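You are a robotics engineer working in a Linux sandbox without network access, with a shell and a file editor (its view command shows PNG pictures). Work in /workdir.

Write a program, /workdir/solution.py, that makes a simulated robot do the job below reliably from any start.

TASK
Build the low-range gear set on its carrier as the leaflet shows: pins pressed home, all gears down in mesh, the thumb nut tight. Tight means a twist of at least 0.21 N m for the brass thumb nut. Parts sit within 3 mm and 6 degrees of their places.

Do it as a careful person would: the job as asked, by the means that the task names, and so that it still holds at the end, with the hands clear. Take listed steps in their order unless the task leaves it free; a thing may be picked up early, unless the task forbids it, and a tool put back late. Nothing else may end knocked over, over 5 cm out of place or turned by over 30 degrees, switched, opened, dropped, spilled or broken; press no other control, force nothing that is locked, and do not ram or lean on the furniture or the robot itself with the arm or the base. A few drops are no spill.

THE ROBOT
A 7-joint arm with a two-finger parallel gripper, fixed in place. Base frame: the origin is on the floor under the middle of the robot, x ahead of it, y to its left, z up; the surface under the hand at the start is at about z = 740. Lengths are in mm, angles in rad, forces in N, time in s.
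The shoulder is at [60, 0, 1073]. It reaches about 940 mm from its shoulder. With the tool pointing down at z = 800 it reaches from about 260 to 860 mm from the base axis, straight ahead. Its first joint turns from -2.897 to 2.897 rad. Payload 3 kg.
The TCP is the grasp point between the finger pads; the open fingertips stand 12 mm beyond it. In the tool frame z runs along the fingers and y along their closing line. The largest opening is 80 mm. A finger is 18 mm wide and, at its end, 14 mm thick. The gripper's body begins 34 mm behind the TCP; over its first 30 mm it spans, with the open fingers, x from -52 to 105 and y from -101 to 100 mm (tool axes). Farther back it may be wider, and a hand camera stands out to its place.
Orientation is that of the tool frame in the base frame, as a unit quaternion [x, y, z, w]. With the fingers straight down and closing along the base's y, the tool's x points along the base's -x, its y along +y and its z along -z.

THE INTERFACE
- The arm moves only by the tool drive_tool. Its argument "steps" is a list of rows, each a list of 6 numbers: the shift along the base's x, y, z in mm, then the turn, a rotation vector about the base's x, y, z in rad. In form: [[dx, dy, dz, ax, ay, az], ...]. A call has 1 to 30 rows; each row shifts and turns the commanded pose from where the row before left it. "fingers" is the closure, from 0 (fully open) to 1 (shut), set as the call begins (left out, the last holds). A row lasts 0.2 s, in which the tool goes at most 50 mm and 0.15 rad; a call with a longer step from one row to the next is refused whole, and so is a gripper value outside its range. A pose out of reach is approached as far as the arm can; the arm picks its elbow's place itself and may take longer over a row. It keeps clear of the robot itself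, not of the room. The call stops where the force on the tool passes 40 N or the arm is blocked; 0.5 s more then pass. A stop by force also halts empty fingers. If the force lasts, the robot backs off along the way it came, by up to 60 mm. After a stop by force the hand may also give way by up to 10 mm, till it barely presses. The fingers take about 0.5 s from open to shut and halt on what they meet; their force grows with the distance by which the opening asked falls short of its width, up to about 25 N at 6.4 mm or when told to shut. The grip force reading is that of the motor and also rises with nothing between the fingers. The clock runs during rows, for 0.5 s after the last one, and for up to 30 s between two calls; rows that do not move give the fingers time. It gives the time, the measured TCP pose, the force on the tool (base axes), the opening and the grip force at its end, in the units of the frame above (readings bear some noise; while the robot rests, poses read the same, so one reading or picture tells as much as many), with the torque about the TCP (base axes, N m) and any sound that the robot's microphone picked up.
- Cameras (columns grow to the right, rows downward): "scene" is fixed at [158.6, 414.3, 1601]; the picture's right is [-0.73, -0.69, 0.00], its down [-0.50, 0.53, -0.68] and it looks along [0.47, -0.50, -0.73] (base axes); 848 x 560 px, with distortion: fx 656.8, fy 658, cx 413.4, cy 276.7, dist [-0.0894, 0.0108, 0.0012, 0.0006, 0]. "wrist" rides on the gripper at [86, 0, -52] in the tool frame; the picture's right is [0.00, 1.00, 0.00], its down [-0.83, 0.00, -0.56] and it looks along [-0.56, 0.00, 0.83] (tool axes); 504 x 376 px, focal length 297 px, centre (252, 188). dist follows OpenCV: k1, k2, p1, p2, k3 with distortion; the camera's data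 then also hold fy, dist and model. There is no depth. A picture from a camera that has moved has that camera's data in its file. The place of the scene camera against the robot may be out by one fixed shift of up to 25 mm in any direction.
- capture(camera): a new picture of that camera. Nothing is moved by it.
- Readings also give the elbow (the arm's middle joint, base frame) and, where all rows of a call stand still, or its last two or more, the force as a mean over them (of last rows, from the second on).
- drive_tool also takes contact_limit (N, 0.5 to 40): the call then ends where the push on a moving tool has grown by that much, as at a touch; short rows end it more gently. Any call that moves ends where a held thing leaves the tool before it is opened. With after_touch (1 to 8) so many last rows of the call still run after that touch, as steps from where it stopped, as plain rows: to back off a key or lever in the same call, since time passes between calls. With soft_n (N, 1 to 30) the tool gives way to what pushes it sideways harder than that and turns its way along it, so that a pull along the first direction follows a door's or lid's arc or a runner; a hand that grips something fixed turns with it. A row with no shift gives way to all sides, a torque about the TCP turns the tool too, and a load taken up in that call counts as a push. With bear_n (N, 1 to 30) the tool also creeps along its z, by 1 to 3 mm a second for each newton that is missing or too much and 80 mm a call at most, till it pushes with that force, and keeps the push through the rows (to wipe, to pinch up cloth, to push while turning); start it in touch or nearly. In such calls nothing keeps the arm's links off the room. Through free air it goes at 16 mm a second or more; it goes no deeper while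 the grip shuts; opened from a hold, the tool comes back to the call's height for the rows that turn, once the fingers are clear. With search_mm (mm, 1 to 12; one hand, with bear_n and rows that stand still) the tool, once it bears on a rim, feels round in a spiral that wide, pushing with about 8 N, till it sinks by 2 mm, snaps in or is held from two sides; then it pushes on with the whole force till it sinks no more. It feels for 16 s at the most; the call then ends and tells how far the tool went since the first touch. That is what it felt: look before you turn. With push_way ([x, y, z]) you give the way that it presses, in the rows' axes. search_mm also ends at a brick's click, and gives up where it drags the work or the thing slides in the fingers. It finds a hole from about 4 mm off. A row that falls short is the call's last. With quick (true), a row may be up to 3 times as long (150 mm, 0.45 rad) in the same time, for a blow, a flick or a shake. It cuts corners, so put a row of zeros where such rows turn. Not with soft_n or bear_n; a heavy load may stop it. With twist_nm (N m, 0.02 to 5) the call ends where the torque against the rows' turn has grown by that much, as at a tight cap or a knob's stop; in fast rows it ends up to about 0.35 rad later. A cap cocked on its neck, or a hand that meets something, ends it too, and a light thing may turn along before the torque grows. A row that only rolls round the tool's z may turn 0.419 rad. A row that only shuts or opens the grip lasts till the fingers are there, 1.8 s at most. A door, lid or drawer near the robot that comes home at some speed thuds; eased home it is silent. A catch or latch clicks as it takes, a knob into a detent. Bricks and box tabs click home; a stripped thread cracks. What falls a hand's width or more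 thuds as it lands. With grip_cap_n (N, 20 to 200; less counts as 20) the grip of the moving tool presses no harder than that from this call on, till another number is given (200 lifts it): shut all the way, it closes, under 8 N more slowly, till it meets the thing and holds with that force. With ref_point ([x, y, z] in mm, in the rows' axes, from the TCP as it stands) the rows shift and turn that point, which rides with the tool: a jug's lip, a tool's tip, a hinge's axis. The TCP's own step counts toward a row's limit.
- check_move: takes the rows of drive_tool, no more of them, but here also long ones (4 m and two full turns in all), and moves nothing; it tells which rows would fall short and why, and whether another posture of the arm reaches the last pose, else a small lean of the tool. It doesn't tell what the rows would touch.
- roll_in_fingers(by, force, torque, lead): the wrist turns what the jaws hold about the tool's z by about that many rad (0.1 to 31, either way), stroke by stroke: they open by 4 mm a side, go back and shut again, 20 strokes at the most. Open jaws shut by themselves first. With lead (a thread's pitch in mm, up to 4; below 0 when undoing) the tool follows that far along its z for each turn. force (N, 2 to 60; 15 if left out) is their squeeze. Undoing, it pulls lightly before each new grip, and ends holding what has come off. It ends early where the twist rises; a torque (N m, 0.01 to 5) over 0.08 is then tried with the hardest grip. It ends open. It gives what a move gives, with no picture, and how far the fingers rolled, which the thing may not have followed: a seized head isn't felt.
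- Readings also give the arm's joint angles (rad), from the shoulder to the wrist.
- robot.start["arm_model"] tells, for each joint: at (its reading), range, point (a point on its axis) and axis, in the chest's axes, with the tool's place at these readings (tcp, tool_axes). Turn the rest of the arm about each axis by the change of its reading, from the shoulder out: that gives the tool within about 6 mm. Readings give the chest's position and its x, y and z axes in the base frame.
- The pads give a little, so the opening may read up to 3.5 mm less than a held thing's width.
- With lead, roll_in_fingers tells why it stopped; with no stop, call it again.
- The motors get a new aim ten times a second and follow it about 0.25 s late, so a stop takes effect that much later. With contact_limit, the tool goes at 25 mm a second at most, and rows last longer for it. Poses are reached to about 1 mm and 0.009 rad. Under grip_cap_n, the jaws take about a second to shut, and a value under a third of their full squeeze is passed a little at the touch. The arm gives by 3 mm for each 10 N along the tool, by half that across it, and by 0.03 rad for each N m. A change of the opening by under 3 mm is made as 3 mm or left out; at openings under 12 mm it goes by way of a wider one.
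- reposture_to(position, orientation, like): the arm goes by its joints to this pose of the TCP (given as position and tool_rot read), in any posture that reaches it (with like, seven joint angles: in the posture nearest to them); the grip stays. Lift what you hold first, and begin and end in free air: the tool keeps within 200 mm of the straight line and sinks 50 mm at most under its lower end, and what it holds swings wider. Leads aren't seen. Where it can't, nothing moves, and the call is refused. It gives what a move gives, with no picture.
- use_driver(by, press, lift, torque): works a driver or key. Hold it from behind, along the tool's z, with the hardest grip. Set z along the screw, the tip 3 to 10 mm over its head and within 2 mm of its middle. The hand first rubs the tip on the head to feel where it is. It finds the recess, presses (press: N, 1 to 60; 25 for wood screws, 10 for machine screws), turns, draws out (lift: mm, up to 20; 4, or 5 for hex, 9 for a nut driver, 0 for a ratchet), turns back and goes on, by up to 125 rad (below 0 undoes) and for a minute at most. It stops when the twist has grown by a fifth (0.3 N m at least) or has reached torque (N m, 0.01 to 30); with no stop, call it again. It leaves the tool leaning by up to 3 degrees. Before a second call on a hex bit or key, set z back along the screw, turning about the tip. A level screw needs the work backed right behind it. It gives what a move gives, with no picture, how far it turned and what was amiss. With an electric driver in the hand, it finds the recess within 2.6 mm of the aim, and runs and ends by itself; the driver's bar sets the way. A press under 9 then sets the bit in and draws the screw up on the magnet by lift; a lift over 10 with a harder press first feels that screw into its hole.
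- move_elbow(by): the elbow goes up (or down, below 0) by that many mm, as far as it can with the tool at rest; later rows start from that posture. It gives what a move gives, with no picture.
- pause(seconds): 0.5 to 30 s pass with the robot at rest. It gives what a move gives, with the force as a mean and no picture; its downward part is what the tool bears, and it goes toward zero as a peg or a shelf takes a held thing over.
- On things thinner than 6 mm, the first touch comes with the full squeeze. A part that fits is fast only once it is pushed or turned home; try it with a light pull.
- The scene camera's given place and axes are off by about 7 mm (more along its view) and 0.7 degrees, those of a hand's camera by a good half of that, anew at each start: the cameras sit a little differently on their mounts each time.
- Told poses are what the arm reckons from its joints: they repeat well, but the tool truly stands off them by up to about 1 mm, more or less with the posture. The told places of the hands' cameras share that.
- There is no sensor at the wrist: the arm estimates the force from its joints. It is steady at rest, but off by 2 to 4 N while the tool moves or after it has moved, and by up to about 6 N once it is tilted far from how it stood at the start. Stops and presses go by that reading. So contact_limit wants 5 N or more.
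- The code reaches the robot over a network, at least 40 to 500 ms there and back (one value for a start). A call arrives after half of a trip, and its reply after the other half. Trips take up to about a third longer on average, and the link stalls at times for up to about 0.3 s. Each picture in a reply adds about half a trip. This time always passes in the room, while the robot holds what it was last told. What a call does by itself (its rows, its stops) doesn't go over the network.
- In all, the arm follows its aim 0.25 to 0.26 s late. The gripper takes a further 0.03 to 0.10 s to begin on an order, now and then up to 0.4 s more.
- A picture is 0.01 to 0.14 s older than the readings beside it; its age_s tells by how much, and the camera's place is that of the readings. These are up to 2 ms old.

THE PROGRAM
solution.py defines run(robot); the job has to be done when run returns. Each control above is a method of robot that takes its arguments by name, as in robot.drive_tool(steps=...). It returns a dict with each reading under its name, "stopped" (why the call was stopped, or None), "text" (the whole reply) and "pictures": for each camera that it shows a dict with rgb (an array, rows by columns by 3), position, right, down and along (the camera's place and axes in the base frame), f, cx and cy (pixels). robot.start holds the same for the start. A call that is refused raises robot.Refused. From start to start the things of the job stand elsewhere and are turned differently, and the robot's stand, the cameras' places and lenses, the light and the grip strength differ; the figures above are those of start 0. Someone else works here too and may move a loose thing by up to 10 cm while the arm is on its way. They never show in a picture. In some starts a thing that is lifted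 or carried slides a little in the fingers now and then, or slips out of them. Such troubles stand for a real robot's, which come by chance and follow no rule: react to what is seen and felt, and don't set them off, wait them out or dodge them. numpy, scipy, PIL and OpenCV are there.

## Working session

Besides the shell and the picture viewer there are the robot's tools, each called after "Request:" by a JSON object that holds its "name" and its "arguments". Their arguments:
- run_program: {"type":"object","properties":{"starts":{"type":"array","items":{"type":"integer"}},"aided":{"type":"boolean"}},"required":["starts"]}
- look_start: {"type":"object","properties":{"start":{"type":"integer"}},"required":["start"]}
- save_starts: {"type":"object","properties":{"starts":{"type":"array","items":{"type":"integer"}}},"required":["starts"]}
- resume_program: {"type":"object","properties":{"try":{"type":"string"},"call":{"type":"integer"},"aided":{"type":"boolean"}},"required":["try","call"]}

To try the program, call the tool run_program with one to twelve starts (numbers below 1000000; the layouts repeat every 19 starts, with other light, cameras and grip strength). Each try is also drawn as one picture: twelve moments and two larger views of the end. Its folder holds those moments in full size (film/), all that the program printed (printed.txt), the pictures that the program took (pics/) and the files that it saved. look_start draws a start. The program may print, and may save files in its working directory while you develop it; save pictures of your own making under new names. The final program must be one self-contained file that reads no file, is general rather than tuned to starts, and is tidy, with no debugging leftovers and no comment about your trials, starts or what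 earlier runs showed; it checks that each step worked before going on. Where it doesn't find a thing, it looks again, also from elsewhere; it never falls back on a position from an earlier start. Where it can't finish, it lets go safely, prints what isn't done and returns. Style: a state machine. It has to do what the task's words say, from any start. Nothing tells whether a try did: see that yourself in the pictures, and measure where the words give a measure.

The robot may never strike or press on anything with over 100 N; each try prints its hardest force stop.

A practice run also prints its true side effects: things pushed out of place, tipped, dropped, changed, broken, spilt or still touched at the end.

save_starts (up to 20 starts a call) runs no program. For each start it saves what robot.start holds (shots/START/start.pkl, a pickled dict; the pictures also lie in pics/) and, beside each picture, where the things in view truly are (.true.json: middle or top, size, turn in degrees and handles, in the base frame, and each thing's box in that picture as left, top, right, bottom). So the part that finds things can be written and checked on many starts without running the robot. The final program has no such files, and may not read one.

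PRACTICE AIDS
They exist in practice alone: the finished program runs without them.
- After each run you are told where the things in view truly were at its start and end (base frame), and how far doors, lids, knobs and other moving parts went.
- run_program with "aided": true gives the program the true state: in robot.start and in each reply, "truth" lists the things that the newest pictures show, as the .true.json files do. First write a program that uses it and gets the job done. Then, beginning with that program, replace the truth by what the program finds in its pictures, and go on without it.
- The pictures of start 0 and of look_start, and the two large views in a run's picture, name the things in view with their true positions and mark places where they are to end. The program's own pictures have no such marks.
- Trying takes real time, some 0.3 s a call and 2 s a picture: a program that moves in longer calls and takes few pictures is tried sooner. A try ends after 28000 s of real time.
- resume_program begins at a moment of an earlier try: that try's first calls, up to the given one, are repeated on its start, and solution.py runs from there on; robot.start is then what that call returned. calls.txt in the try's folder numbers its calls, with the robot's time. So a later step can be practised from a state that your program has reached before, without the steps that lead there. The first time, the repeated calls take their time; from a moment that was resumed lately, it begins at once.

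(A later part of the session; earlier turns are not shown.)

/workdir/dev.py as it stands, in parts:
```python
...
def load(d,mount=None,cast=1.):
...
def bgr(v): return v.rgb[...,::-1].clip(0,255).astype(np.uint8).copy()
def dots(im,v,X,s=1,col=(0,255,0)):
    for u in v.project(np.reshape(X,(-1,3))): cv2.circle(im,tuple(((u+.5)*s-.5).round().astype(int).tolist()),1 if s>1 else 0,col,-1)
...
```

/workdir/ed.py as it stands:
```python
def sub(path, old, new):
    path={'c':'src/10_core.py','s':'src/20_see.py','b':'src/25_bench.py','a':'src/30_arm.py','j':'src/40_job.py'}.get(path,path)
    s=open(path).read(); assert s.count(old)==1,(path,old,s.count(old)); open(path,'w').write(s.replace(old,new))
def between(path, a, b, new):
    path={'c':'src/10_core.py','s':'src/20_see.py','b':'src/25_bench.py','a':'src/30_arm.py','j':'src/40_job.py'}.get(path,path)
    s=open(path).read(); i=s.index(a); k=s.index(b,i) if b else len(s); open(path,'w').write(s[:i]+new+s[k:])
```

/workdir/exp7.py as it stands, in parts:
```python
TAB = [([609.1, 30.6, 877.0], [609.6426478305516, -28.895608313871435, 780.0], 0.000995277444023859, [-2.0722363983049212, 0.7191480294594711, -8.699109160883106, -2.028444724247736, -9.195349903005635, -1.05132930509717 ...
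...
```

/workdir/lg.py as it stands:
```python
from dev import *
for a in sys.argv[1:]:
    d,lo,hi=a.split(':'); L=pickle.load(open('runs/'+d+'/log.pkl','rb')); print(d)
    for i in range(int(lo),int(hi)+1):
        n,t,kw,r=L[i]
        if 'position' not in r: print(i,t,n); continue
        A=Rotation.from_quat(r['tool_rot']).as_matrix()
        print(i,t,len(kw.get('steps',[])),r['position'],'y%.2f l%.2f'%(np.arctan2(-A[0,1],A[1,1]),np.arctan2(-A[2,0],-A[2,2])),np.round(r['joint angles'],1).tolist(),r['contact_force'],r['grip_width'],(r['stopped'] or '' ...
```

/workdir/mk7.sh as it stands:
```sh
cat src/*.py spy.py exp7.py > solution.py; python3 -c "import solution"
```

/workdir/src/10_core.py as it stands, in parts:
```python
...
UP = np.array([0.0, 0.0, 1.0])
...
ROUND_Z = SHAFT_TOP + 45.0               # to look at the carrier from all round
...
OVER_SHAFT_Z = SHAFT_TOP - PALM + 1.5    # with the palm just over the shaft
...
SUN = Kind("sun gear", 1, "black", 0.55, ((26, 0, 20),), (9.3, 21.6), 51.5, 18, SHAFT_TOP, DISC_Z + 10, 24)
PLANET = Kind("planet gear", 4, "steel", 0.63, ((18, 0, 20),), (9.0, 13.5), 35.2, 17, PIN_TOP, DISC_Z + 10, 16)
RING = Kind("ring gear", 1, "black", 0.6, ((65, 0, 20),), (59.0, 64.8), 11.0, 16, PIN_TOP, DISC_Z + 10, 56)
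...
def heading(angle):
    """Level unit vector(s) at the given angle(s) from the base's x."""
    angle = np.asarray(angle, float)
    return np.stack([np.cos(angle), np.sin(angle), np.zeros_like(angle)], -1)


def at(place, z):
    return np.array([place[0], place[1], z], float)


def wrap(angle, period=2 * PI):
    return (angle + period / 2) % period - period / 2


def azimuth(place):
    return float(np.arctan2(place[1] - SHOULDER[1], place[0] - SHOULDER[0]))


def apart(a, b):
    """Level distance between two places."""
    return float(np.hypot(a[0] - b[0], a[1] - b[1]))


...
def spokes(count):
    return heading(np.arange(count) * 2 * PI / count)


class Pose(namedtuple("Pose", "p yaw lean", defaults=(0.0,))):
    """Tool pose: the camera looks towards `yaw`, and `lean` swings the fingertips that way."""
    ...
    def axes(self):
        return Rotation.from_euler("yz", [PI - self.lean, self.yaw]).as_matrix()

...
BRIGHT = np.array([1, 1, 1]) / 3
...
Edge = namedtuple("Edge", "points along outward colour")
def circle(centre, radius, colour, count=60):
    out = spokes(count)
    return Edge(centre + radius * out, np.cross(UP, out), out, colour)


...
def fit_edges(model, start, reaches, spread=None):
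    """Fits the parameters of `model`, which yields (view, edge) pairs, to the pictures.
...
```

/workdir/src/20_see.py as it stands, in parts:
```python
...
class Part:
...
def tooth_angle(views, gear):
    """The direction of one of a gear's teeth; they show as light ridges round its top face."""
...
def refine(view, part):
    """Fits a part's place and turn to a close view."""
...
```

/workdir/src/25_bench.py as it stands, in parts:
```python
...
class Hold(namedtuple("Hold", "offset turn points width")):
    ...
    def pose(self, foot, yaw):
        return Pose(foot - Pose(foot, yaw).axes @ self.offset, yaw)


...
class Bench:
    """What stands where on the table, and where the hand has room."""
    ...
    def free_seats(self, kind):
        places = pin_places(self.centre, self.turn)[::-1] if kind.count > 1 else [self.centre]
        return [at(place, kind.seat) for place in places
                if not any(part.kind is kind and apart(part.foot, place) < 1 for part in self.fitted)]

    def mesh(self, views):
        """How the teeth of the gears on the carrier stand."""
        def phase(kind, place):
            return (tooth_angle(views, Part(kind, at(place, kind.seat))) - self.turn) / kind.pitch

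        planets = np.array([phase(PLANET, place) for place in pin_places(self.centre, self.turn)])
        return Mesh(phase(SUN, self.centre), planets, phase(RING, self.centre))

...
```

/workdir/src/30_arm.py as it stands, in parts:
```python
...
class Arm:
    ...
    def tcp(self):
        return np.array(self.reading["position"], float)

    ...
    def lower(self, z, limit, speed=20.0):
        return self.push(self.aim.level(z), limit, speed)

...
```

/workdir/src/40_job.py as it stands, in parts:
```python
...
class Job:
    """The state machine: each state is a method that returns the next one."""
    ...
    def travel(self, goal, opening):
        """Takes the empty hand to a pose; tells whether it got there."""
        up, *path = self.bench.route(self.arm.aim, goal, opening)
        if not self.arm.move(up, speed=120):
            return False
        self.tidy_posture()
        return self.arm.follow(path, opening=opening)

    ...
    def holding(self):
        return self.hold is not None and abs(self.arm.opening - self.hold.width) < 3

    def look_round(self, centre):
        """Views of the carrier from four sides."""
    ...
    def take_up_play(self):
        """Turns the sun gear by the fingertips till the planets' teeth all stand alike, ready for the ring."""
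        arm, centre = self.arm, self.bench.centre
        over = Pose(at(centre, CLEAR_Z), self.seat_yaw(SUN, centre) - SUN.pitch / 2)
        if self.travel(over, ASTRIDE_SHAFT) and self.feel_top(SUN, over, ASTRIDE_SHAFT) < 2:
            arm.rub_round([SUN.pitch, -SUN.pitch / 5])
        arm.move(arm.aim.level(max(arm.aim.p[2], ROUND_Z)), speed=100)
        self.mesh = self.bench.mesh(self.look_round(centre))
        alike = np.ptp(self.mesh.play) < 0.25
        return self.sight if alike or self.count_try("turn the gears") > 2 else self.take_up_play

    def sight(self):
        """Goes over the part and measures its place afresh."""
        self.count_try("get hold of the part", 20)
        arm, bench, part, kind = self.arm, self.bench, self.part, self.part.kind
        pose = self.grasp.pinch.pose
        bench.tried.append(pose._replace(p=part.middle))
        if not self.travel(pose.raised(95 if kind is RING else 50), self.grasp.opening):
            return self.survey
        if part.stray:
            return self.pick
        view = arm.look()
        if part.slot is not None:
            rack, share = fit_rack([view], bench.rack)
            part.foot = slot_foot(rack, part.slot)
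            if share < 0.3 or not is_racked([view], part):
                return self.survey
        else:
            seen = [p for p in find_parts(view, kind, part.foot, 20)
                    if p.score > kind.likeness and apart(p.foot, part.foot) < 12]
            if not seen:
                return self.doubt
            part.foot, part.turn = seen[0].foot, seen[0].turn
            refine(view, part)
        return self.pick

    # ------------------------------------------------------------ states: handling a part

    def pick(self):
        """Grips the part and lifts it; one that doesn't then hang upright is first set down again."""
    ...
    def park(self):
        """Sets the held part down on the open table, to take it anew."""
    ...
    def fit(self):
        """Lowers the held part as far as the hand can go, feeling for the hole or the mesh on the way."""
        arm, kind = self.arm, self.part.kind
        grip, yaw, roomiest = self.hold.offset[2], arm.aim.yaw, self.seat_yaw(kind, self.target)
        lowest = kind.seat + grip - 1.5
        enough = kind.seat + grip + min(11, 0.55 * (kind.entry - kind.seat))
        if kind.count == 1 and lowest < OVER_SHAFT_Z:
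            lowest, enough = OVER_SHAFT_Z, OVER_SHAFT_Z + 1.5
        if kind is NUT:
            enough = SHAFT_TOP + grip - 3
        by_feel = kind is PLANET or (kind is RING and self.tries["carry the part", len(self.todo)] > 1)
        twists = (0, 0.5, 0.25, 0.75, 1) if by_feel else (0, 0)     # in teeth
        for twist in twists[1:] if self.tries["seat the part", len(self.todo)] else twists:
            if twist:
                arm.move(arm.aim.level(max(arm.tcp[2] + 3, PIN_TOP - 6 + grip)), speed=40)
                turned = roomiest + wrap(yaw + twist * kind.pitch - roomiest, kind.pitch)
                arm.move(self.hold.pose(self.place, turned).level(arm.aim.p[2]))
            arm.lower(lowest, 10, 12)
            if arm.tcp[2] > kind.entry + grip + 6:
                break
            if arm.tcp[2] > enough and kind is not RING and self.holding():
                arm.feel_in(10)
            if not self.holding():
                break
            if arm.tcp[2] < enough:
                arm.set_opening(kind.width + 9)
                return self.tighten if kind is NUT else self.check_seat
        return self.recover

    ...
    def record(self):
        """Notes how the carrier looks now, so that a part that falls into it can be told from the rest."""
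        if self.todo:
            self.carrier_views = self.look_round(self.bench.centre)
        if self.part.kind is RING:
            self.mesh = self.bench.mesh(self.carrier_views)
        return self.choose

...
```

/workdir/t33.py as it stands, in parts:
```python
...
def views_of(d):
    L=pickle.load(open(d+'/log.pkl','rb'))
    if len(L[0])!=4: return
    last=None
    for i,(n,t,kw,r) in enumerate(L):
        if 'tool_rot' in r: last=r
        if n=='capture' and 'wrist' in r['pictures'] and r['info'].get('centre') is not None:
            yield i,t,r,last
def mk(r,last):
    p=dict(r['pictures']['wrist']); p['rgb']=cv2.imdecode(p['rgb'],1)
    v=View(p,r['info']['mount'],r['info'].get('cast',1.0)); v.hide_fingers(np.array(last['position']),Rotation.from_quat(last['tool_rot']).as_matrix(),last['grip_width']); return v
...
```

```bash
cd /workdir; for d in runs/057_*; do echo $d; sed -n '/take_up_play/,$p' $d/printed.txt | grep -E "MESH|pop|#[0-9]+ \{|recover|built|Stuck|Error|take_up|inhand" | cut -c1-150; done
```

```text
runs/057_start45
 994 #503 take_up_play ring gear 3
      MESH play [27. 23. 13. 23.] ring play [-49.  46.  36.  46.] best 0.48 ring 0.04 True
      truth inhand [0. 0. 0.] tilt -1
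      #540 {'contact_limit': 8} [607.0, -88.9, 821.8] [0.0, -1.3, 2.1] 0.0 changed by as much as was aske 
      MESH play [20.  3. -0. 19.] ring play [  6. -11. -15.   4.] best 0.44 ring 0.49 False
      truth inhand [0. 0. 0.] tilt -1
      truth inhand [0. 0. 0.] tilt -1
      #600 {'contact_limit': 10} [610.8, -29.2, 859.1] [6.0, -3.1, -0.7] 31.3 changed by as much as was aske 
      #607 {'by': 20, 'lead': 1.5, 'torque': 0.3} [609.8, -30.6, 857.3] [-0.1, -1.9, 0.4] 48.0 the twist at the wrist rose to 
      #610 {'twist_nm': 0.45} [610.9, -29.7, 850.2] [1.0, -2.1, 1.1] 31.1 the torque grew by the amount  
      #614 {'twist_nm': 0.45} [610.0, -29.8, 850.9] [-0.3, -2.0, 0.4] 31.2 the torque grew by the amount  
      #618 {'twist_nm': 0.25} [610.4, -29.9, 850.8] [-0.3, -2.6, 1.0] 31.6 the torque grew by the amount  
      #622 {'twist_nm': 0.25} [610.6, -29.5, 851.0] [0.4, -2.2, 0.2] 31.6 the torque grew by the amount  
The gear set is built.
runs/057_start49
1263 #584 take_up_play ring gear 3
      MESH play [23. 18. 14. 17.] ring play [39. 34. 30. 33.] best 0.53 ring 0.19 False
      #609 {} [542.6, 310.3, 801.4] [3.0, 0.3, -1.0] 0.0 the held thing left the tool;  
1332 #610 recover ring gear 3
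1366 #628 take_up_play ring gear 3
      MESH play [27. 25. 14. 11.] ring play [-43. -45.  44.  41.] best 0.91 ring 0.41 True
      truth inhand [0. 0. 0.] tilt -1
      #668 {'contact_limit': 8} [499.8, 70.4, 822.5] [1.5, 0.2, -1.2] 0.0 passed its limit at 40 N (the  
      MESH play [10.  9. -8. -4.] ring play [12. 11. -6. -2.] best 0.74 ring 0.71 False
      truth inhand [0. 0. 0.] tilt -1
      #694 {'contact_limit': 10} [559.5, 68.7, 845.0] [1.8, 0.5, -3.1] 31.5 changed by as much as was aske 
      #695 {'fingers': 0.49249999999999994} [559.3, 68.7, 845.1] [-0.2, 2.2, -3.5] 40.6 None pop
      #702 {'contact_limit': 36} [587.5, 40.2, 834.6] [-6.0, -0.7, 12.9] 0.0 None snap
      truth inhand [0. 0. 0.] tilt -1
      #728 {'contact_limit': 10} [559.3, 69.0, 859.4] [3.0, 2.4, -1.3] 31.1 changed by as much as was aske 
      #742 {'twist_nm': 0.45} [557.6, 67.6, 849.7] [1.6, 0.2, -1.9] 31.1 the torque grew by the amount  
      #746 {'twist_nm': 0.25} [559.0, 68.9, 850.5] [-0.4, 1.5, -3.0] 31.1 the torque grew by the amount  
      #750 {'twist_nm': 0.25} [558.7, 68.6, 850.5] [0.0, 1.0, -1.3] 31.1 the torque grew by the amount  
The gear set is built.
runs/057_start50
 967 #472 take_up_play ring gear 3
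      #480 {'contact_limit': 8} [610.7, 119.1, 822.9] [0.3, 0.7, 0.4] 21.2 changed by as much as was aske 
      MESH play [ 7. 12. 11.  3.] ring play [-27. -22. -22. -31.] best 0.07 ring 0.34 False
      truth inhand [0. 0. 0.] tilt -1
1048 #508 recover ring gear 3
      #509 {} [550.0, 121.4, 892.2] [0.8, 0.8, -5.4] 10.8 None pop
1068 #513 take_up_play ring gear 3
      MESH play [15.  9.  2. -2.] ring play [-33. -39. -46. -50.] best 0.86 ring 0.27 True
      truth inhand [0. 0. 0.] tilt -1
      #557 {'contact_limit': 36} [639.4, 148.2, 835.4] [-2.9, 0.4, 15.6] 0.0 None snap
      MESH play [8. 8. 2. 5.] ring play [ 1.  1. -5. -2.] best 0.84 ring 0.86 False
      truth inhand [0. 0. 0.] tilt -1
      #584 {'fingers': 0.49249999999999994} [610.4, 120.3, 834.8] [-0.7, 0.3, 2.8] 40.3 None pop, pop
      #587 {'contact_limit': 8} [610.6, 120.2, 848.8] [0.3, 0.3, 0.8] 20.5 changed by as much as was aske 
      #591 {'contact_limit': 36} [639.0, 147.7, 835.4] [-4.8, 0.7, 16.6] 0.0 None snap
      #604 {'contact_limit': 36} [582.9, 91.5, 835.5] [-2.2, 0.2, 18.3] 0.0 None snap
      truth inhand [0. 0. 0.] tilt -1
      #630 {'contact_limit': 10} [610.9, 121.0, 858.4] [1.4, 0.9, 0.4] 31.0 changed by as much as was aske 
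      #637 {'by': 20, 'lead': 1.5, 'torque': 0.3} [610.1, 119.9, 856.4] [0.9, 1.2, -0.6] 48.2 the twist at the wrist rose to 
      #640 {'twist_nm': 0.45} [609.6, 119.5, 850.2] [-0.2, 0.2, 0.5] 31.0 the torque grew by the amount  
      #644 {'twist_nm': 0.45} [609.8, 119.7, 850.3] [0.7, 1.5, -0.9] 31.0 the torque grew by the amount  
      #648 {'twist_nm': 0.25} [609.7, 119.3, 850.5] [-2.5, 1.3, -0.4] 31.0 the torque grew by the amount  
      #652 {'twist_nm': 0.25} [609.7, 119.2, 850.5] [-2.0, 1.6, 1.0] 31.0 the torque grew by the amount  
The gear set is built.
runs/057_start51
1154 #548 take_up_play ring gear 3
      MESH play [19. 20. 22. 15.] ring play [-30. -28. -27. -33.] best 0.95 ring 0.25 False
      truth inhand [0. 0. 0.] tilt -1
      #581 {'contact_limit': 10} [303.1, 546.7, 819.4] [1.3, 1.0, -5.2] 11.0 None pop
      #588 {'contact_limit': 8} [303.8, 547.5, 822.3] [0.8, 0.0, -1.4] 0.0 changed by as much as was aske 
      #596 {'contact_limit': 36} [350.0, 627.9, 835.3] [1.6, -1.3, 12.5] 0.0 None snap
      MESH play [ 30. -13. -10. -15.] ring play [-41.  15.  18.  13.] best 0.92 ring 0.56 True
      #617 {'contact_limit': 6} [139.4, 624.3, 763.5] [0.1, -0.6, -0.3] 31.4 changed by as much as was aske 
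      truth inhand [0. 0. 0.] tilt -1
      #636 {'contact_limit': 10} [347.3, 587.1, 854.1] [-1.7, -0.5, -1.1] 31.2 changed by as much as was aske 
      #637 {'bear_n': 10, 'search_mm': 4} [347.0, 586.5, 834.2] [-0.9, -0.6, -1.9] 31.2 it sank and bears again, or is 
      truth inhand [0. 0. 0.] tilt -1
      #680 {'contact_limit': 10} [345.9, 588.3, 858.6] [-2.7, -0.4, -0.4] 31.0 changed by as much as was aske 
      #687 {'by': 20, 'lead': 1.5, 'torque': 0.3} [346.5, 586.8, 856.1] [-1.1, -1.3, -1.7] 48.0 the twist at the wrist rose to 
      #690 {'twist_nm': 0.45} [346.6, 587.0, 850.0] [-1.0, 0.1, -1.2] 31.0 the torque grew by the amount  pop
      #694 {'twist_nm': 0.45} [346.4, 587.1, 850.3] [-2.1, -0.2, -1.4] 31.0 the torque grew by the amount  
      #698 {'twist_nm': 0.25} [346.4, 586.6, 850.1] [-1.7, 0.0, -1.9] 31.0 the torque grew by the amount  
      #702 {'twist_nm': 0.25} [346.4, 586.8, 851.0] [0.1, -0.5, -1.5] 31.6 the torque grew by the amount  
      #722 {'contact_limit': 36} [307.4, 587.8, 835.2] [-2.1, -5.6, 16.3] 0.0 None snap
      #723 {} [306.8, 587.3, 876.7] [-0.3, -1.6, -1.5] 0.0 None pop
      #726 {'contact_limit': 36} [307.4, 587.5, 835.2] [1.2, -2.1, 14.5] 0.0 None snap
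      #727 {} [307.8, 588.6, 876.4] [0.6, -0.8, -2.2] 0.0 None pop
      #730 {'contact_limit': 36} [307.4, 587.2, 835.1] [0.8, -0.9, 17.0] 0.0 None snap
      #731 {} [308.0, 588.6, 876.7] [-0.1, -0.3, -2.2] 0.0 None pop
      #734 {'contact_limit': 36} [307.6, 587.5, 834.9] [-0.2, -2.8, 20.9] 0.0 None snap
      #735 {} [308.2, 588.1, 876.5] [0.2, 0.0, -1.6] 0.0 None pop
      #738 {'contact_limit': 36} [307.5, 587.6, 834.9] [-0.5, -5.3, 15.1] 0.0 None snap
      #739 {} [307.1, 587.5, 876.9] [0.8, -1.7, -2.5] 0.0 None pop
      #742 {'contact_limit': 36} [307.5, 587.3, 834.9] [0.9, -1.0, 13.1] 0.0 None snap
      #743 {} [307.8, 588.7, 877.1] [0.6, -0.3, -2.1] 0.0 None pop
      #746 {'contact_limit': 36} [307.4, 587.7, 835.1] [0.6, 0.1, 16.5] 0.0 None snap
      #747 {} [308.0, 589.3, 876.2] [-0.8, -0.5, -0.8] 0.0 None pop
      #750 {'contact_limit': 36} [307.5, 587.2, 835.1] [-0.2, -4.2, 22.6] 0.0 None snap
      #751 {} [307.4, 588.3, 876.7] [-1.0, -1.0, -2.1] 0.0 None pop
      #754 {'contact_limit': 36} [307.5, 587.9, 835.2] [-0.3, -4.7, 14.2] 0.0 None snap
      #755 {} [307.6, 587.3, 877.0] [-0.9, -1.2, -2.6] 0.0 None pop
      #758 {'contact_limit': 36} [307.6, 587.5, 835.1] [2.3, -1.5, 14.1] 0.0 None snap
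      #759 {} [307.7, 588.4, 876.7] [0.6, -0.6, -0.8] 0.0 None pop
      #762 {'contact_limit': 36} [307.1, 587.2, 835.0] [1.9, 1.2, 17.8] 0.0 None snap
      #763 {} [307.6, 588.4, 876.6] [1.2, -0.7, -1.6] 0.0 None pop
      #766 {'contact_limit': 36} [307.9, 587.7, 834.9] [1.2, -3.3, 21.6] 0.0 None snap
      #767 {} [307.9, 588.8, 876.9] [1.7, -0.1, -1.3] 0.0 None pop
      #770 {'contact_limit': 36} [307.0, 587.5, 835.2] [-2.2, -7.2, 15.1] 0.0 None snap
      #771 {} [307.5, 587.3, 876.4] [0.8, -0.4, -0.8] 0.0 None pop
      #774 {'contact_limit': 36} [307.4, 587.4, 835.3] [-0.5, -0.2, 13.5] 0.0 None snap
      #775 {} [307.9, 588.1, 876.5] [0.5, -0.1, -1.7] 0.0 None pop
      #778 {'contact_limit': 36} [307.1, 587.5, 834.8] [0.2, 0.5, 16.4] 0.0 None snap
      #779 {} [307.6, 588.8, 876.5] [0.5, -1.1, -1.5] 0.0 None pop
      #782 {'contact_limit': 36} [307.7, 587.3, 835.1] [1.3, -0.5, 21.0] 0.0 None snap
      #783 {} [307.8, 588.8, 876.6] [-1.1, -0.9, -1.3] 0.0 None pop
    raise Stuck(f"too many tries to {what}")
<run_path>.Stuck: too many tries to press pin 3 home
```

```bash
cd /workdir && cat > t37.py <<'E'
from t33 import *
def yawof(st): A=Rotation.from_quat(st['tool_rot']).as_matrix(); return np.arctan2(-A[0,1],A[1,1])
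ims=[]
for d in sorted(glob.glob('runs/02*_start*')+glob.glob('runs/057*')):
    try: V=list(views_of(d)); L=pickle.load(open(d+'/log.pkl','rb'))
    except Exception: continue
    for k,(i,t,r,last) in enumerate(V):
        if t=='align' and r['info']['kind']=='ring gear' and V[k-1][1]=='sight':
            s=V[k-1]; g=[x[3] for x in L[s[0]:i] if x[1]=='pick' and x[2].get('fingers')==1.0][0]
            t0=tooth_angle([mk(*s[2:])],Part(RING,r['info']['foot'])); ph0=(t0-yawof(g))/RING.pitch
            v=mk(r,last); A=Rotation.from_quat(last['tool_rot']).as_matrix(); foot=last['position']+A@r['info']['hold'][0]
            ph1=(tooth_angle([v],Part(RING,foot))-yawof(last))/RING.pitch
            tr=''
            R0,R1=([x for x in q.get('truth') or [] if x['name']=='ring gear'] for q in (s[2],r))
            if R0 and R1: tr='true dturn %.2f off %s tilt %d'%(wrap(np.radians(R1[0]['yaw']-R0[0]['yaw'])-yawof(last)+yawof(g))/RING.pitch,(R1[0]['centre']-foot-10*UP)@A,R1[0]['tilt'])
            print(d,i,'grip phase %.2f inhand %.2f'%(ph0%1,wrap(ph1-ph0,1)),last['grip_width'],r['info']['hold'][0],tr)
            if '057' in d:
                im=bgr(v); im=cv2.resize(im,None,fx=1.6,fy=1.6,interpolation=cv2.INTER_CUBIC); im=(255*(im/255)**0.7).astype(np.uint8)
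                dots(im,v,foot+20*UP+58.5*heading(ph0*RING.pitch+yawof(last)+np.arange(56)*RING.pitch),1.6); dots(im,v,foot+20*UP+64.8*spokes(100),1.6,(0,0,255)); ims.append(im[:,:520])
cv2.imwrite('v_ph.png',np.hstack([ims[0],ims[2],ims[4]]))
E
python3 t37.py; python3 lg.py 057_start51:566:583 057_start50:503:509
```

```text
runs/025_start10 345 grip phase 0.99 inhand 0.20 11.0 [ -0.12 -59.5   16.26] true dturn -0.02 off [-1.39 -0.14 -0.2 ] tilt 0
runs/025_start13 345 grip phase 0.25 inhand -0.09 11.2 [  0.55 -59.5   15.57] true dturn -0.30 off [ 0.6  -0.06  3.49] tilt 2
runs/025_start15 406 grip phase 0.06 inhand 0.02 11.2 [  1.35 -59.5   17.28] true dturn -0.05 off [-1.31  0.66  1.82] tilt 2
runs/025_start16 377 grip phase 0.81 inhand -0.01 10.8 [ -0.49 -59.5   15.33] true dturn 0.14 off [0.32 0.31 0.84] tilt 1
runs/025_start17 305 grip phase 0.07 inhand 0.16 11.7 [ -0.07 -59.5   15.49] true dturn -0.05 off [-0.26 -0.17  4.89] tilt 4
runs/025_start18 465 grip phase 0.86 inhand 0.31 10.9 [  0.06 -59.5   16.45] true dturn 0.21 off [-0.85  0.87  0.43] tilt 0
runs/025_start7 344 grip phase 0.76 inhand 0.07 11.2 [ -0.07 -59.5   16.81] true dturn 0.46 off [-2.09  1.16  0.53] tilt 1
runs/029_start12 537 grip phase 0.44 inhand 0.42 11.2 [ -0.   -59.5   16.91] true dturn 0.26 off [-0.24  0.46 -0.52] tilt 0
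runs/029_start17 486 grip phase 0.39 inhand -0.06 11.7 [  0.49 -59.5   16.69] true dturn -0.38 off [ 0.94 -0.05  3.97] tilt 3
runs/029_start3 442 grip phase 0.41 inhand 0.39 10.9 [  0.42 -59.5   17.07] true dturn -0.35 off [ 2.23  0.6  -0.11] tilt 0
runs/029_start5 435 grip phase 0.09 inhand 0.17 11.1 [ -0.48 -59.5   16.55] true dturn 0.02 off [ 0.11 -0.17  0.38] tilt 1
runs/057_start45 534 grip phase 0.96 inhand 0.15 11.0 [ -0.25 -59.5   15.88] 
runs/057_start49 659 grip phase 0.18 inhand 0.03 10.9 [  0.29 -59.5   15.41] 
runs/057_start50 505 grip phase 0.30 inhand -0.09 10.8 [  0.91 -59.5   16.45] 
runs/057_start50 544 grip phase 0.86 inhand 0.17 10.8 [ -0.18 -59.5   15.77] 
runs/057_start51 579 grip phase 0.39 inhand -0.11 11.0 [  0.23 -59.5   15.46] 
057_start51
566 sight 14 [121.0, 658.5, 917.3] y1.38 l0.00 [1.3, 0.5, 0.2, 1.8, -0.1, 0.9, 0.2] [-0.5, -0.1, -1.0] 29.6   
567 sight 3 [120.7, 658.6, 850.9] y1.38 l0.00 [1.3, 0.6, 0.2, 1.8, -0.2, 0.8, 0.2] [0.0, 0.3, -1.0] 29.6   
568 sight capture
569 pick 4 [120.6, 659.9, 786.3] y1.38 l0.00 [1.3, 0.8, 0.2, 1.7, -0.2, 0.7, 0.2] [0.1, 0.1, -0.6] 29.6   
570 pick 8 [120.8, 660.1, 755.8] y1.38 l0.00 [1.3, 0.8, 0.1, 1.7, -0.2, 0.6, 0.2] [-0.1, -0.7, -1.0] 29.6   
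571 pick 2 [120.5, 660.0, 755.8] y1.38 l-0.00 [1.3, 0.8, 0.1, 1.7, -0.2, 0.6, 0.2] [-0.4, -1.1, -1.1] 11.2   
572 pick 4 [120.3, 660.3, 780.9] y1.38 l-0.00 [1.3, 0.8, 0.2, 1.7, -0.2, 0.6, 0.2] [-0.2, -0.9, -5.9] 11.2   
573 carry 2 [121.1, 659.6, 800.3] y1.38 l-0.00 [1.3, 0.7, 0.2, 1.7, -0.2, 0.7, 0.2] [0.2, -0.5, -5.8] 11.2   
574 carry 8 [133.7, 608.9, 801.4] y2.30 l-0.00 [1.1, 0.6, 0.3, 1.9, -0.4, 0.6, -0.6] [1.0, -0.8, -5.8] 11.0   
575 carry 2 [135.2, 608.3, 799.9] y2.31 l0.00 [1.1, 0.6, 0.4, 1.9, -0.4, 0.6, -0.6] [0.4, -1.4, -5.2] 11.0   
576 carry 4 [134.9, 608.2, 860.0] y2.31 l0.00 [1.1, 0.5, 0.4, 2.0, -0.3, 0.7, -0.7] [-0.3, -0.9, -6.7] 11.0   
577 carry 11 [303.7, 547.4, 906.8] y2.31 l0.00 [0.8, 0.4, 0.4, 2.0, -0.2, 0.8, -1.0] [-0.2, -0.3, -6.1] 11.0   
578 carry 2 [303.6, 547.4, 906.6] y2.31 l0.00 [0.8, 0.4, 0.4, 2.0, -0.2, 0.8, -1.0] [-0.1, -0.3, -6.2] 11.0   
579 align capture
580 align 4 [303.7, 547.1, 858.1] y2.31 l0.00 [0.8, 0.5, 0.3, 2.0, -0.2, 0.7, -1.0] [0.1, -0.3, -5.6] 11.0   
581 fit 17 [303.1, 546.7, 819.4] y2.31 l0.01 [0.8, 0.6, 0.3, 2.0, -0.3, 0.6, -1.0] [1.3, 1.0, -5.2] 11.0  pop 
582 fit 2 [303.7, 547.4, 819.7] y2.31 l0.00 [0.8, 0.6, 0.3, 2.0, -0.3, 0.6, -1.0] [0.8, 0.4, -2.0] 20.0   
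583 check_seat 4 [303.5, 547.3, 877.0] y2.31 l0.01 [0.8, 0.4, 0.4, 2.0, -0.2, 0.7, -1.0] [-1.3, -0.4, -1.4] 20.0   
057_start50
503 carry 11 [550.7, 121.5, 908.2] y1.54 l-0.00 [0.2, 0.1, -0.0, 2.4, 0.0, 0.6, -1.3] [-0.2, 1.2, -5.8] 10.8   
504 carry 2 [550.7, 121.6, 908.0] y1.54 l-0.00 [0.2, 0.1, -0.0, 2.4, 0.0, 0.6, -1.3] [-0.2, 1.1, -5.8] 10.8   
505 align capture
506 align 4 [550.4, 121.8, 859.4] y1.54 l-0.00 [0.2, 0.2, 0.0, 2.4, 0.0, 0.5, -1.3] [0.1, 0.1, -5.3] 10.8   
507 fit 17 [551.0, 121.3, 821.1] y1.54 l0.01 [0.3, 0.3, -0.0, 2.4, 0.0, 0.4, -1.3] [2.1, 1.5, -2.5] 10.8   
508 fit 1 [551.0, 121.4, 821.1] y1.54 l0.01 [0.3, 0.3, -0.0, 2.4, 0.0, 0.4, -1.3] [2.2, 1.3, -2.2] 10.8   
509 park 5 [550.0, 121.4, 892.2] y1.54 l-0.00 [0.3, 0.2, -0.0, 2.4, 0.0, 0.6, -1.3] [0.8, 0.8, -5.4] 10.8  pop 
```

View /workdir/v_ph.png

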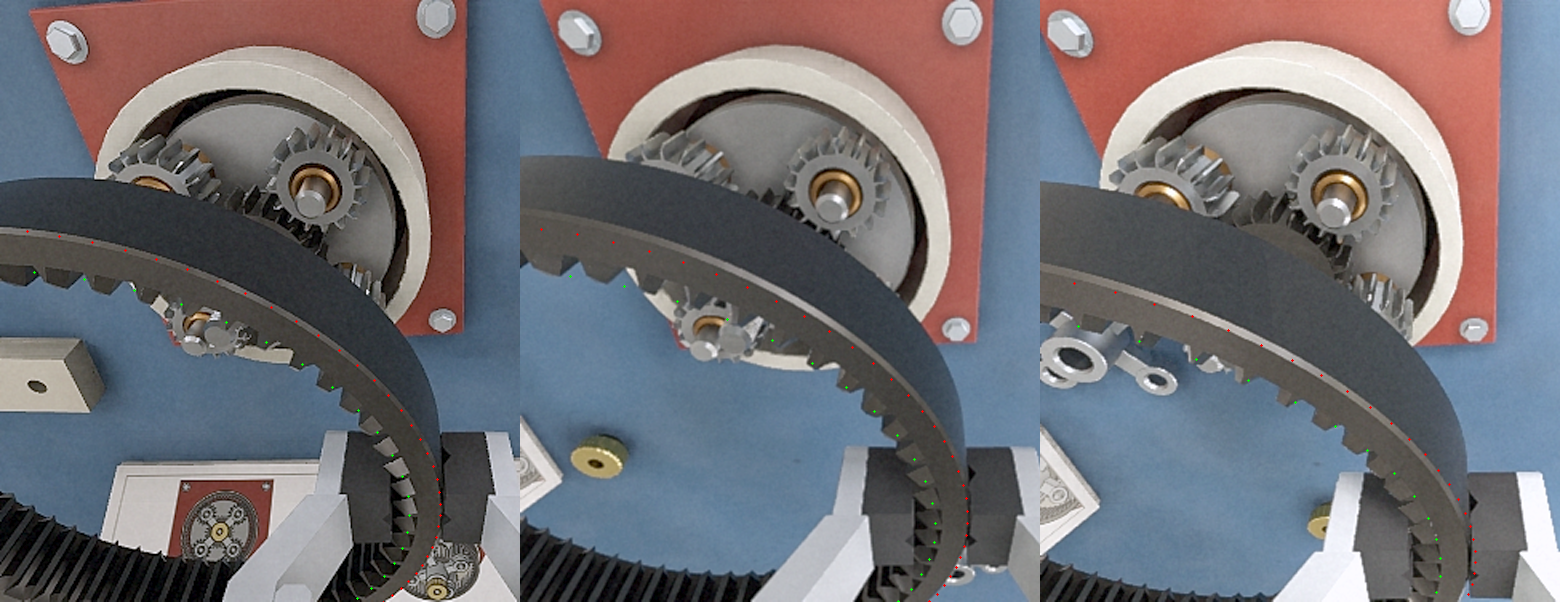

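```bash
cd /workdir && cat > t38.py <<'E'
from t33 import *
def ring_swing(view, foot, axes, both):
    def model(values):
        swing, drop, sag = values
        for z,col in ((0,BRIGHT),(19.5,-BRIGHT))[:both]:
            edge = circle(foot + z*UP, RING.radius, col, 240)
            x, y, _ = (edge.outward @ axes).T
            near = (x > 0.35) & (y > 0)
            points = edge.points + swing * axes[:, 0] - (drop + sag * (1 - y[:, None])) * UP
            yield view, Edge(points[near], edge.along[near], edge.outward[near], col)
    return fit_edges(model, np.zeros(3), (22, 12, 6, 3), spread=[4, 1, 3])
for d in sorted(glob.glob('runs/02*_start*')+glob.glob('runs/05[17]*')):
    try: V=list(views_of(d))
    except Exception: continue
    for k,(i,t,r,last) in enumerate(V):
        if t=='align' and r['info']['kind']=='ring gear' and V[k-1][1]=='sight':
            v=mk(r,last); A=Rotation.from_quat(last['tool_rot']).as_matrix(); foot=last['position']+A@r['info']['hold'][0]
            R1=[x for x in r.get('truth') or [] if x['name']=='ring gear']
            print(d[5:],i,*['%s %.2f'%ring_swing(v,foot,A,b) for b in (1,2)],'true',(R1[0]['centre']-foot-10*UP)@A if R1 else '')
E
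python3 t38.py
```

```text
025_start10 345 [ 0.72 -0.46 -0.38] 0.87 [-0.45  0.72  0.83] 0.74 true [-1.39 -0.14 -0.2 ]
025_start13 345 [ 1.48  1.83 -0.53] 0.72 [0.81 1.62 1.77] 0.72 true [ 0.6  -0.06  3.49]
025_start15 406 [-0.11  4.11 -4.8 ] 0.41 [-0.68  3.15 -1.89] 0.52 true [-1.31  0.66  1.82]
025_start16 377 [-33.48  21.28  68.38] 0.28 [-2.74 -0.33  6.31] 0.50 true [0.32 0.31 0.84]
025_start17 305 [-23.81  21.72  38.92] 0.30 [-0.84  0.41  4.63] 0.61 true [-0.26 -0.17  4.89]
025_start18 465 [-8.7   5.59 24.77] 0.28 [-2.58  1.75  3.24] 0.62 true [-0.85  0.87  0.43]
025_start7 344 [-3.26 -0.28  3.28] 0.79 [-4.16  0.95  3.87] 0.77 true [-2.09  1.16  0.53]
029_start12 537 [-6.1   2.98 11.68] 0.53 [-1.28 -0.02  3.12] 0.54 true [-0.24  0.46 -0.52]
029_start17 486 [1.54 2.51 1.27] 0.70 [1.06 1.56 4.05] 0.60 true [ 0.94 -0.05  3.97]
029_start3 442 [ 1.19  1.75 -2.18] 0.63 [ 0.37  2.58 -0.98] 0.71 true [ 2.23  0.6  -0.11]
029_start5 435 [ 0.51 -0.8   0.21] 0.76 [-0.31 -0.1   1.41] 0.72 true [ 0.11 -0.17  0.38]
051_start42 897 [-9.19  8.65 19.64] 0.30 [-0.5  -0.3   3.27] 0.76 true 
051_start43 607 [-0.05  0.91 -3.33] 0.61 [-1.18  1.59 -0.64] 0.62 true 
051_start44 508 [ 3.25  0.5  -2.78] 0.70 [ 2.79  0.51 -1.28] 0.70 true 
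051_start45 514 [-16.67  16.52  34.45] 0.23 [-1.17  2.13 -1.48] 0.72 true 
051_start46 476 [ 0.93  2.04 -3.61] 0.45 [ 0.58  1.65 -1.99] 0.59 true 
051_start48 500 [-5.38  5.98 16.53] 0.30 [ 0.25 -0.12  2.57] 0.62 true 
051_start49 509 [-9.15  9.36 14.63] 0.33 [-0.78  1.25  1.63] 0.65 true 
057_start45 534 [ 14.26 -15.73 -11.97] 0.46 [-1.25  1.46  0.29] 0.76 true 
057_start49 659 [ 1.55  0.75 -2.13] 0.70 [0.74 0.94 0.  ] 0.67 true 
057_start50 505 [ 1.88 -0.33 -0.08] 0.74 [0.91 0.63 1.49] 0.80 true 
057_start50 544 [-1.98  1.6   1.12] 0.72 [-2.    1.55  2.  ] 0.78 true 
057_start51 579 [-0.31 -1.5   4.21] 0.72 [-0.7  -0.98  4.54] 0.72 true 
```

```bash
cd /workdir && python3 lg.py 057_start45:536:537 057_start49:661:662 057_start50:546:547; cat > e4.py <<'E'
from ed import *
sub('j','''            refine(view, part)
        return self.pick
''','''            refine(view, part)
        if kind is RING:    # gripped anywhere but on a tooth, it swings in the jaws
            yaw = pose.yaw + wrap(part.turn - pose.yaw, RING.pitch)
            self.grasp = self.grasp._replace(pinch=self.grasp.pinch._replace(yaw=yaw))
        return self.pick
''')
sub('j','-SUN.pitch / 5]','-SUN.pitch / 3]')
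sub('j','''        by_feel = kind is PLANET or (kind is RING and self.tries["carry the part", len(self.todo)] > 1)
''','''        pops = arm.heard["pop"]
        by_feel = kind is PLANET or (kind is RING and self.tries["carry the part", len(self.todo)] > 3)
''')
sub('j','''            if not self.holding():
                break
            if arm.tcp[2] < enough:''','''            if not self.holding() or (kind is RING and arm.heard["pop"] > pops):
                break
            if arm.tcp[2] < enough:''')
import pickle
r=pickle.load(open('runs/057_start51/log.pkl','rb'))[549][3]; i=r['info']
T=[(r['position'],i['centre'].tolist(),float(i['turn']),i['mount'].tolist(),i['cast'].tolist())]
open('exp7.py','w').write('\nTAB = %r\n'%T+'''
ROUNDS = 6
def _resume(self):
    pos, centre, turn, mount, cast = min(TAB, key=lambda t: apart(t[0], self.arm.tcp))
    self.arm.mount, self.arm.cast = np.array(mount), np.array(cast); self.bench = B = Bench(np.array(centre), turn)
    while len(self.todo) > 3:
        kind = self.todo.pop(0); B.fitted.append(Part(kind, B.free_seats(kind)[0], turn))
    self.arm.heard["snap"] = 4; self.rounds = 0; self.part = B.fitted[-1]
    self.record(); return self.survey
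_resume.__name__ = 'locate_carrier'; Job.locate_carrier = _resume
def HOOK(job, name, state):
    arm = job.arm
    if _tm.time() - _t0 > 700: return None
    if state and state.__name__ == 'fit' and len(job.todo) == 3 and job.rounds < ROUNDS:
        job.rounds += 1; job.tries.clear()
        f = arm.reading['contact_force']; arm.lower(OVER_SHAFT_Z, 10, 12); print('TRIAL hold phase %.2f' % wrap(job.hold.turn / RING.pitch, 1), arm.tcp[2], np.array(arm.reading['contact_force']) - f, arm.opening)
        job.park(); job.travel(Pose(at(job.bench.centre, ROUND_Z), azimuth(job.bench.centre)), 80); job.bench.mesh(job.look_round(job.bench.centre)); return job.choose
    return state
''')
E
python3 e4.py; sh mk7.sh; sed -n 546,549p runs/057_start51/calls.txt; python3 rep.py 057 | cut -c1-170
```

```text
057_start45
536 fit 17 [612.6, 30.5, 819.1] y-0.06 l-0.00 [-0.3, 0.5, 0.3, 2.2, -0.3, 0.5, 0.3] [0.4, -1.8, -4.2] 11.0   
537 fit 2 [612.4, 30.0, 819.8] y-0.06 l-0.00 [-0.3, 0.5, 0.3, 2.2, -0.3, 0.5, 0.3] [0.6, -1.2, 0.5] 20.0   
057_start49
661 fit 17 [500.1, 70.5, 819.1] y1.55 l0.00 [-0.4, 0.3, 0.5, 2.6, -0.3, 0.4, -1.2] [0.5, -0.9, -6.5] 10.9   
662 fit 2 [500.0, 70.4, 819.2] y1.55 l0.00 [-0.4, 0.3, 0.5, 2.6, -0.3, 0.4, -1.2] [1.3, -1.4, -2.5] 19.9   
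057_start50
546 fit 17 [550.6, 119.1, 819.6] y1.58 l-0.00 [0.3, 0.3, -0.0, 2.4, 0.0, 0.4, -1.3] [1.3, -0.2, -4.1] 10.8   
547 fit 2 [551.1, 119.8, 819.4] y1.58 l-0.00 [0.3, 0.3, -0.0, 2.4, 0.0, 0.4, -1.3] [0.5, -0.3, 0.1] 19.8   
546 1022.8 s capture
547 1026.1 s drive_tool
548 1026.3 s capture
549 1027.6 s drive_tool
== 057_start45
   press_pins pin16 #55 contact_limit: 36 [638.5 -57.4 834.9] [-0.1 0.1 0.3] 0.0 passed its limit at 40 N (the  snap
   press_pins pin15 #85 contact_limit: 36 [582.6 -57.9 834.8] [-0.2 -1.5 0.7] 0.0 passed its limit at 40 N (the  snap
  #401 park planet5
  #443 doubt planet4
   examine planet4 seen planet gear [ 828.4 -358.8  750. ] tilt 0 score 0.64 true None
  #462 park planet4
  #503 take_up_play ring3
   take_up_play ring3 MESH play [27. 23. 13. 23.] ring play [-49.  46.  36.  46.] best 0.48 ring 0.04 True
   record cross2 MESH play [20.  3. -0. 19.] ring play [  6. -11. -15.   4.] best 0.44 ring 0.49 False
   finish 0 The gear set is built.
   pops: {'fit bush': '#199 #232 #263', 'fit planet': '#486'}
== 057_start49
   carry pin17 #44  [657.7 -104.9 857.6] [-1.1 0.6 -2.5] 0.0 the held thing left the tool;
   carry pin17 FELL [] from [ 729.7 -229.7  744. ] centre [559.   68.3 780. ]
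  #45 recover pin17
  #46 survey pin17
   examine pin17 seen pin [ 646.6 -180.7  744.8] tilt 90 score 0.85 true None
  #87 park pin17
  #95 doubt pin17
   examine pin17 seen pin [ 544.6 -291.1  745.1] tilt 90 score 0.89 true None
  #118 park pin17
  #127 doubt pin17
   examine pin17 seen pin [ 547.7 -296.1  766.5] tilt 0 score 0.69 true None
  #584 take_up_play ring3
   take_up_play ring3 MESH play [23. 18. 14. 17.] ring play [39. 34. 30. 33.] best 0.53 ring 0.19 False
   carry ring3 #609  [542.6 310.3 801.4] [3.0 0.3 -1.0] 0.0 the held thing left the tool;
   carry ring3 FELL [] from [570.  257.5 740. ] centre [559.   68.3 780. ]
  #610 recover ring3
  #611 survey ring3
  #628 take_up_play ring3
   take_up_play ring3 MESH play [27. 25. 14. 11.] ring play [-43. -45.  44.  41.] best 0.91 ring 0.41 True
   check_seat ring3 #668 contact_limit: 8 [499.8 70.4 822.5] [1.5 0.2 -1.2] 0.0 passed its limit at 40 N (the
   record cross2 MESH play [10.  9. -8. -4.] ring play [12. 11. -6. -2.] best 0.74 ring 0.71 False
   finish 0 The gear set is built.
   pops: {'fit bush': '#286 #319 #349 #380', 'fit planet': '#470 #533 #567', 'fit cross': '#695'}
== 057_start50
  #435 park planet4
  #472 take_up_play ring3
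   take_up_play ring3 MESH play [ 7. 12. 11.  3.] ring play [-27. -22. -22. -31.] best 0.07 ring 0.34 False
  #508 recover ring3
  #508 park ring3
  #513 take_up_play ring3
   take_up_play ring3 MESH play [15.  9.  2. -2.] ring play [-33. -39. -46. -50.] best 0.86 ring 0.27 True
   record cross2 MESH play [8. 8. 2. 5.] ring play [ 1.  1. -5. -2.] best 0.84 ring 0.86 False
   finish 0 The gear set is built.
   pops: {'fit bush': '#177 #235 #266', 'park ring': '#509', 'fit cross': '#584'}
== 057_start51
  #255 park bush10
  #301 park bearing9
  #312 doubt bearing9
   examine bearing9 seen thrust bearing [428.6 414.  745. ] tilt 0 score 0.92 true None
   fit sun8 #374 bear_n: 10 search_mm: 4 [346.0 587.0 818.9] [-1.0 -0.3 -3.8] 51.4 passed its limit at 40 N (the
  #513 park planet4
  #548 take_up_play ring3
   take_up_play ring3 MESH play [19. 20. 22. 15.] ring play [-30. -28. -27. -33.] best 0.95 ring 0.25 False
   record cross2 MESH play [ 30. -13. -10. -15.] ring play [-41.  15.  18.  13.] best 0.92 ring 0.56 True
  #613 park cross2
  #658 park nut1
   press_pins 0 Traceback (most recent call last):
   press_pins 0 File "solution.py", line 1785, in run
   press_pins 0 state = state(); nxt = state and state.__name__
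   press_pins 0 File "solution.py", line 1675, in press_pins
   press_pins 0 tries = self.count_try(f"press pin {self.pins.index(pin) + 1} home", 16)
   press_pins 0 File "solution.py", line 1327, in count_try
   press_pins 0 raise Stuck(f"too many tries to {what}")
   press_pins 0 <run_path>.Stuck: too many tries to press pin 3 home
   pops: {'fit bush': '#202 #233 #277', 'fit planet': '#437 #472', 'fit ring': '#581', 'tighten nut': '#690', 'press_pins ': '#723 #727 #731 #735 #739 #743 #747 #751 #755
```

Request:
{"name": "resume_program", "arguments": {"try": "057_start51", "call": 549, "aided": true}}

```text
start 51: the program ran to its end; ended at 1040 s after 8 calls; force stops 1, the hardest at 40 N; side effects: none; picture: runs/058_start51/film.png
truly, at the start (base frame, mm): bronze bush middle [445.0, 424.0, 756.0], turned -117.0 degrees; planet gear middle [332.0, 403.0, 750.0], turned -135.0 degrees; bronze bush middle [548.0, 609.0, 756.0], turned 44.0 degrees; planet gear middle [705.0, 483.0, 750.0], turned -33.0 degrees; bronze bush middle [456.0, 365.0, 756.0], turned 49.0 degrees; planet gear middle [356.0, 286.0, 750.0], turned -40.0 degrees; bronze bush middle [510.0, 652.0, 756.0], turned 62.0 degrees; planet gear middle [671.0, 402.0, 750.0], turned -178.0 degrees; thrust bearing middle [471.0, 691.0, 745.0], turned 19.0 degrees; sun gear middle [58.0, 760.0, 750.0], turned 113.0 degrees; ring gear middle [178.0, 648.0, 750.0], turned -41.0 degrees; carrier cross middle [393.0, 736.0, 752.0], turned 126.0 degrees; planet pin middle [519.0, 564.0, 770.0], turned -44.0 degrees; planet pin middle [551.0, 534.0, 770.0], turned -44.0 degrees; planet pin middle [582.0, 503.0, 770.0], turned -44.0 degrees; planet pin middle [614.0,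 473.0, 770.0], turned -44.0 degrees
truly, at the end (base frame, mm): bronze bush middle [346.0, 547.0, 796.0], turned 95.0 degrees; planet gear middle [306.0, 588.0, 800.0], turned -8.0 degrees; bronze bush middle [307.0, 587.0, 796.0], turned -180.0 degrees; planet gear middle [347.0, 627.0, 800.0], turned 89.0 degrees; bronze bush middle [387.0, 587.0, 796.0], turned 4.0 degrees; planet gear middle [387.0, 586.0, 800.0], turned -95.0 degrees; bronze bush middle [347.0, 627.0, 796.0], turned 96.0 degrees; planet gear middle [346.0, 546.0, 800.0], turned 38.0 degrees; sun gear middle [347.0, 587.0, 800.0], turned 159.0 degrees; ring gear middle [178.0, 648.0, 750.0], turned -41.0 degrees; carrier cross middle [393.0, 736.0, 752.0], turned 126.0 degrees; planet pin middle [387.0, 587.0, 796.0], turned -123.0 degrees; planet pin middle [347.0, 547.0, 796.0], turned -166.0 degrees; planet pin middle [347.0, 627.0, 796.0], turned -1.0 degrees; planet pin middle [307.0, 587.0, 796.0], turned 124.0 degrees; brass thumb nut middle [192.0, 795.0, 748.0], turned -27.0 degrees
```

```bash
cd /workdir; cat runs/058_*/printed.txt | grep -E "MESH|pop|#[0-9]+ \{|recover|built|Stuck|Error|take_up|inhand|TRIAL" | sed 's/ring play.*best/best/' | cut -c1-130
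```

```text
(no output)
```

```bash
cd /workdir && cat runs/058_*/printed.txt | cut -c1-200 | head -20; tail -5 solution.py | cut -c1-150; tail -9 runs/058_*/calls.txt; cat mk7.sh; ls runs/058*
```

```text
1363 #0 locate_carrier pin 17
                                                                                                                                                                                                        
    if state and state.__name__ == 'fit' and len(job.todo) == 3 and job.rounds < ROUNDS:
        job.rounds += 1; job.tries.clear()
        f = arm.reading['contact_force']; arm.lower(OVER_SHAFT_Z, 10, 12); print('TRIAL hold phase %.2f' % wrap(job.hold.turn / RING.pitch, 1), arm.tc
        job.park(); job.travel(Pose(at(job.bench.centre, ROUND_Z), azimuth(job.bench.centre)), 80); job.bench.mesh(job.look_round(job.bench.centre)); 
    return state
549 1027.6 s drive_tool
550 1028.7 s drive_tool
551 1029.0 s capture
552 1032.3 s drive_tool
553 1032.5 s capture
554 1035.8 s drive_tool
555 1036.0 s capture
556 1039.3 s drive_tool
557 1039.5 s capture
cat src/*.py spy.py exp7.py > solution.py; python3 -c "import solution"
calls.txt
film
film.png
log.pkl
pics
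printed.txt
solution.py
```

```bash
cd /workdir && sed -i 's/^def _resume(self):/def _resume(self):\n    global _t0; _t0 = _tm.time()/; s/> 700/> 600/' exp7.py && sh mk7.sh
```

```text
(no output)
```

Request:
{"name": "resume_program", "arguments": {"try": "057_start51", "call": 549, "aided": true}}

```text
start 51: the program ran to its end; ended at 1486 s after 234 calls; force stops 0; side effects: none; picture: runs/059_start51/film.png
truly, at the start (base frame, mm): bronze bush middle [445.0, 424.0, 756.0], turned -117.0 degrees; planet gear middle [332.0, 403.0, 750.0], turned -135.0 degrees; bronze bush middle [548.0, 609.0, 756.0], turned 44.0 degrees; planet gear middle [705.0, 483.0, 750.0], turned -33.0 degrees; bronze bush middle [456.0, 365.0, 756.0], turned 49.0 degrees; planet gear middle [356.0, 286.0, 750.0], turned -40.0 degrees; bronze bush middle [510.0, 652.0, 756.0], turned 62.0 degrees; planet gear middle [671.0, 402.0, 750.0], turned -178.0 degrees; thrust bearing middle [471.0, 691.0, 745.0], turned 19.0 degrees; sun gear middle [58.0, 760.0, 750.0], turned 113.0 degrees; ring gear middle [178.0, 648.0, 750.0], turned -41.0 degrees; carrier cross middle [393.0, 736.0, 752.0], turned 126.0 degrees; planet pin middle [519.0, 564.0, 770.0], turned -44.0 degrees; planet pin middle [551.0, 534.0, 770.0], turned -44.0 degrees; planet pin middle [582.0, 503.0, 770.0], turned -44.0 degrees; planet pin middle [614.0, 473.0, 770.0], turned -44.0 degrees
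truly, at the end (base frame, mm): bronze bush middle [347.0, 547.0, 796.0], turned 91.0 degrees; planet gear middle [306.0, 586.0, 800.0], turned -63.0 degrees; bronze bush middle [306.0, 587.0, 796.0], turned 176.0 degrees; planet gear middle [346.0, 627.0, 800.0], turned 25.0 degrees; bronze bush middle [387.0, 587.0, 796.0], turned -1.0 degrees; planet gear middle [387.0, 588.0, 800.0], turned -156.0 degrees; bronze bush middle [346.0, 627.0, 796.0], turned 89.0 degrees; planet gear middle [347.0, 547.0, 800.0], turned -20.0 degrees; sun gear middle [347.0, 587.0, 800.0], turned -157.0 degrees; ring gear middle [105.0, 629.0, 750.0], turned -126.0 degrees; carrier cross middle [393.0, 736.0, 752.0], turned 126.0 degrees; planet pin middle [387.0, 587.0, 796.0], turned -123.0 degrees; planet pin middle [347.0, 547.0, 796.0], turned -166.0 degrees; planet pin middle [347.0, 627.0, 796.0], turned -1.0 degrees; planet pin middle [307.0, 587.0, 796.0], turned 124.0 degrees; brass thumb nut middle [192.0, 795.0, 748.0], turned -27.0 degrees
```

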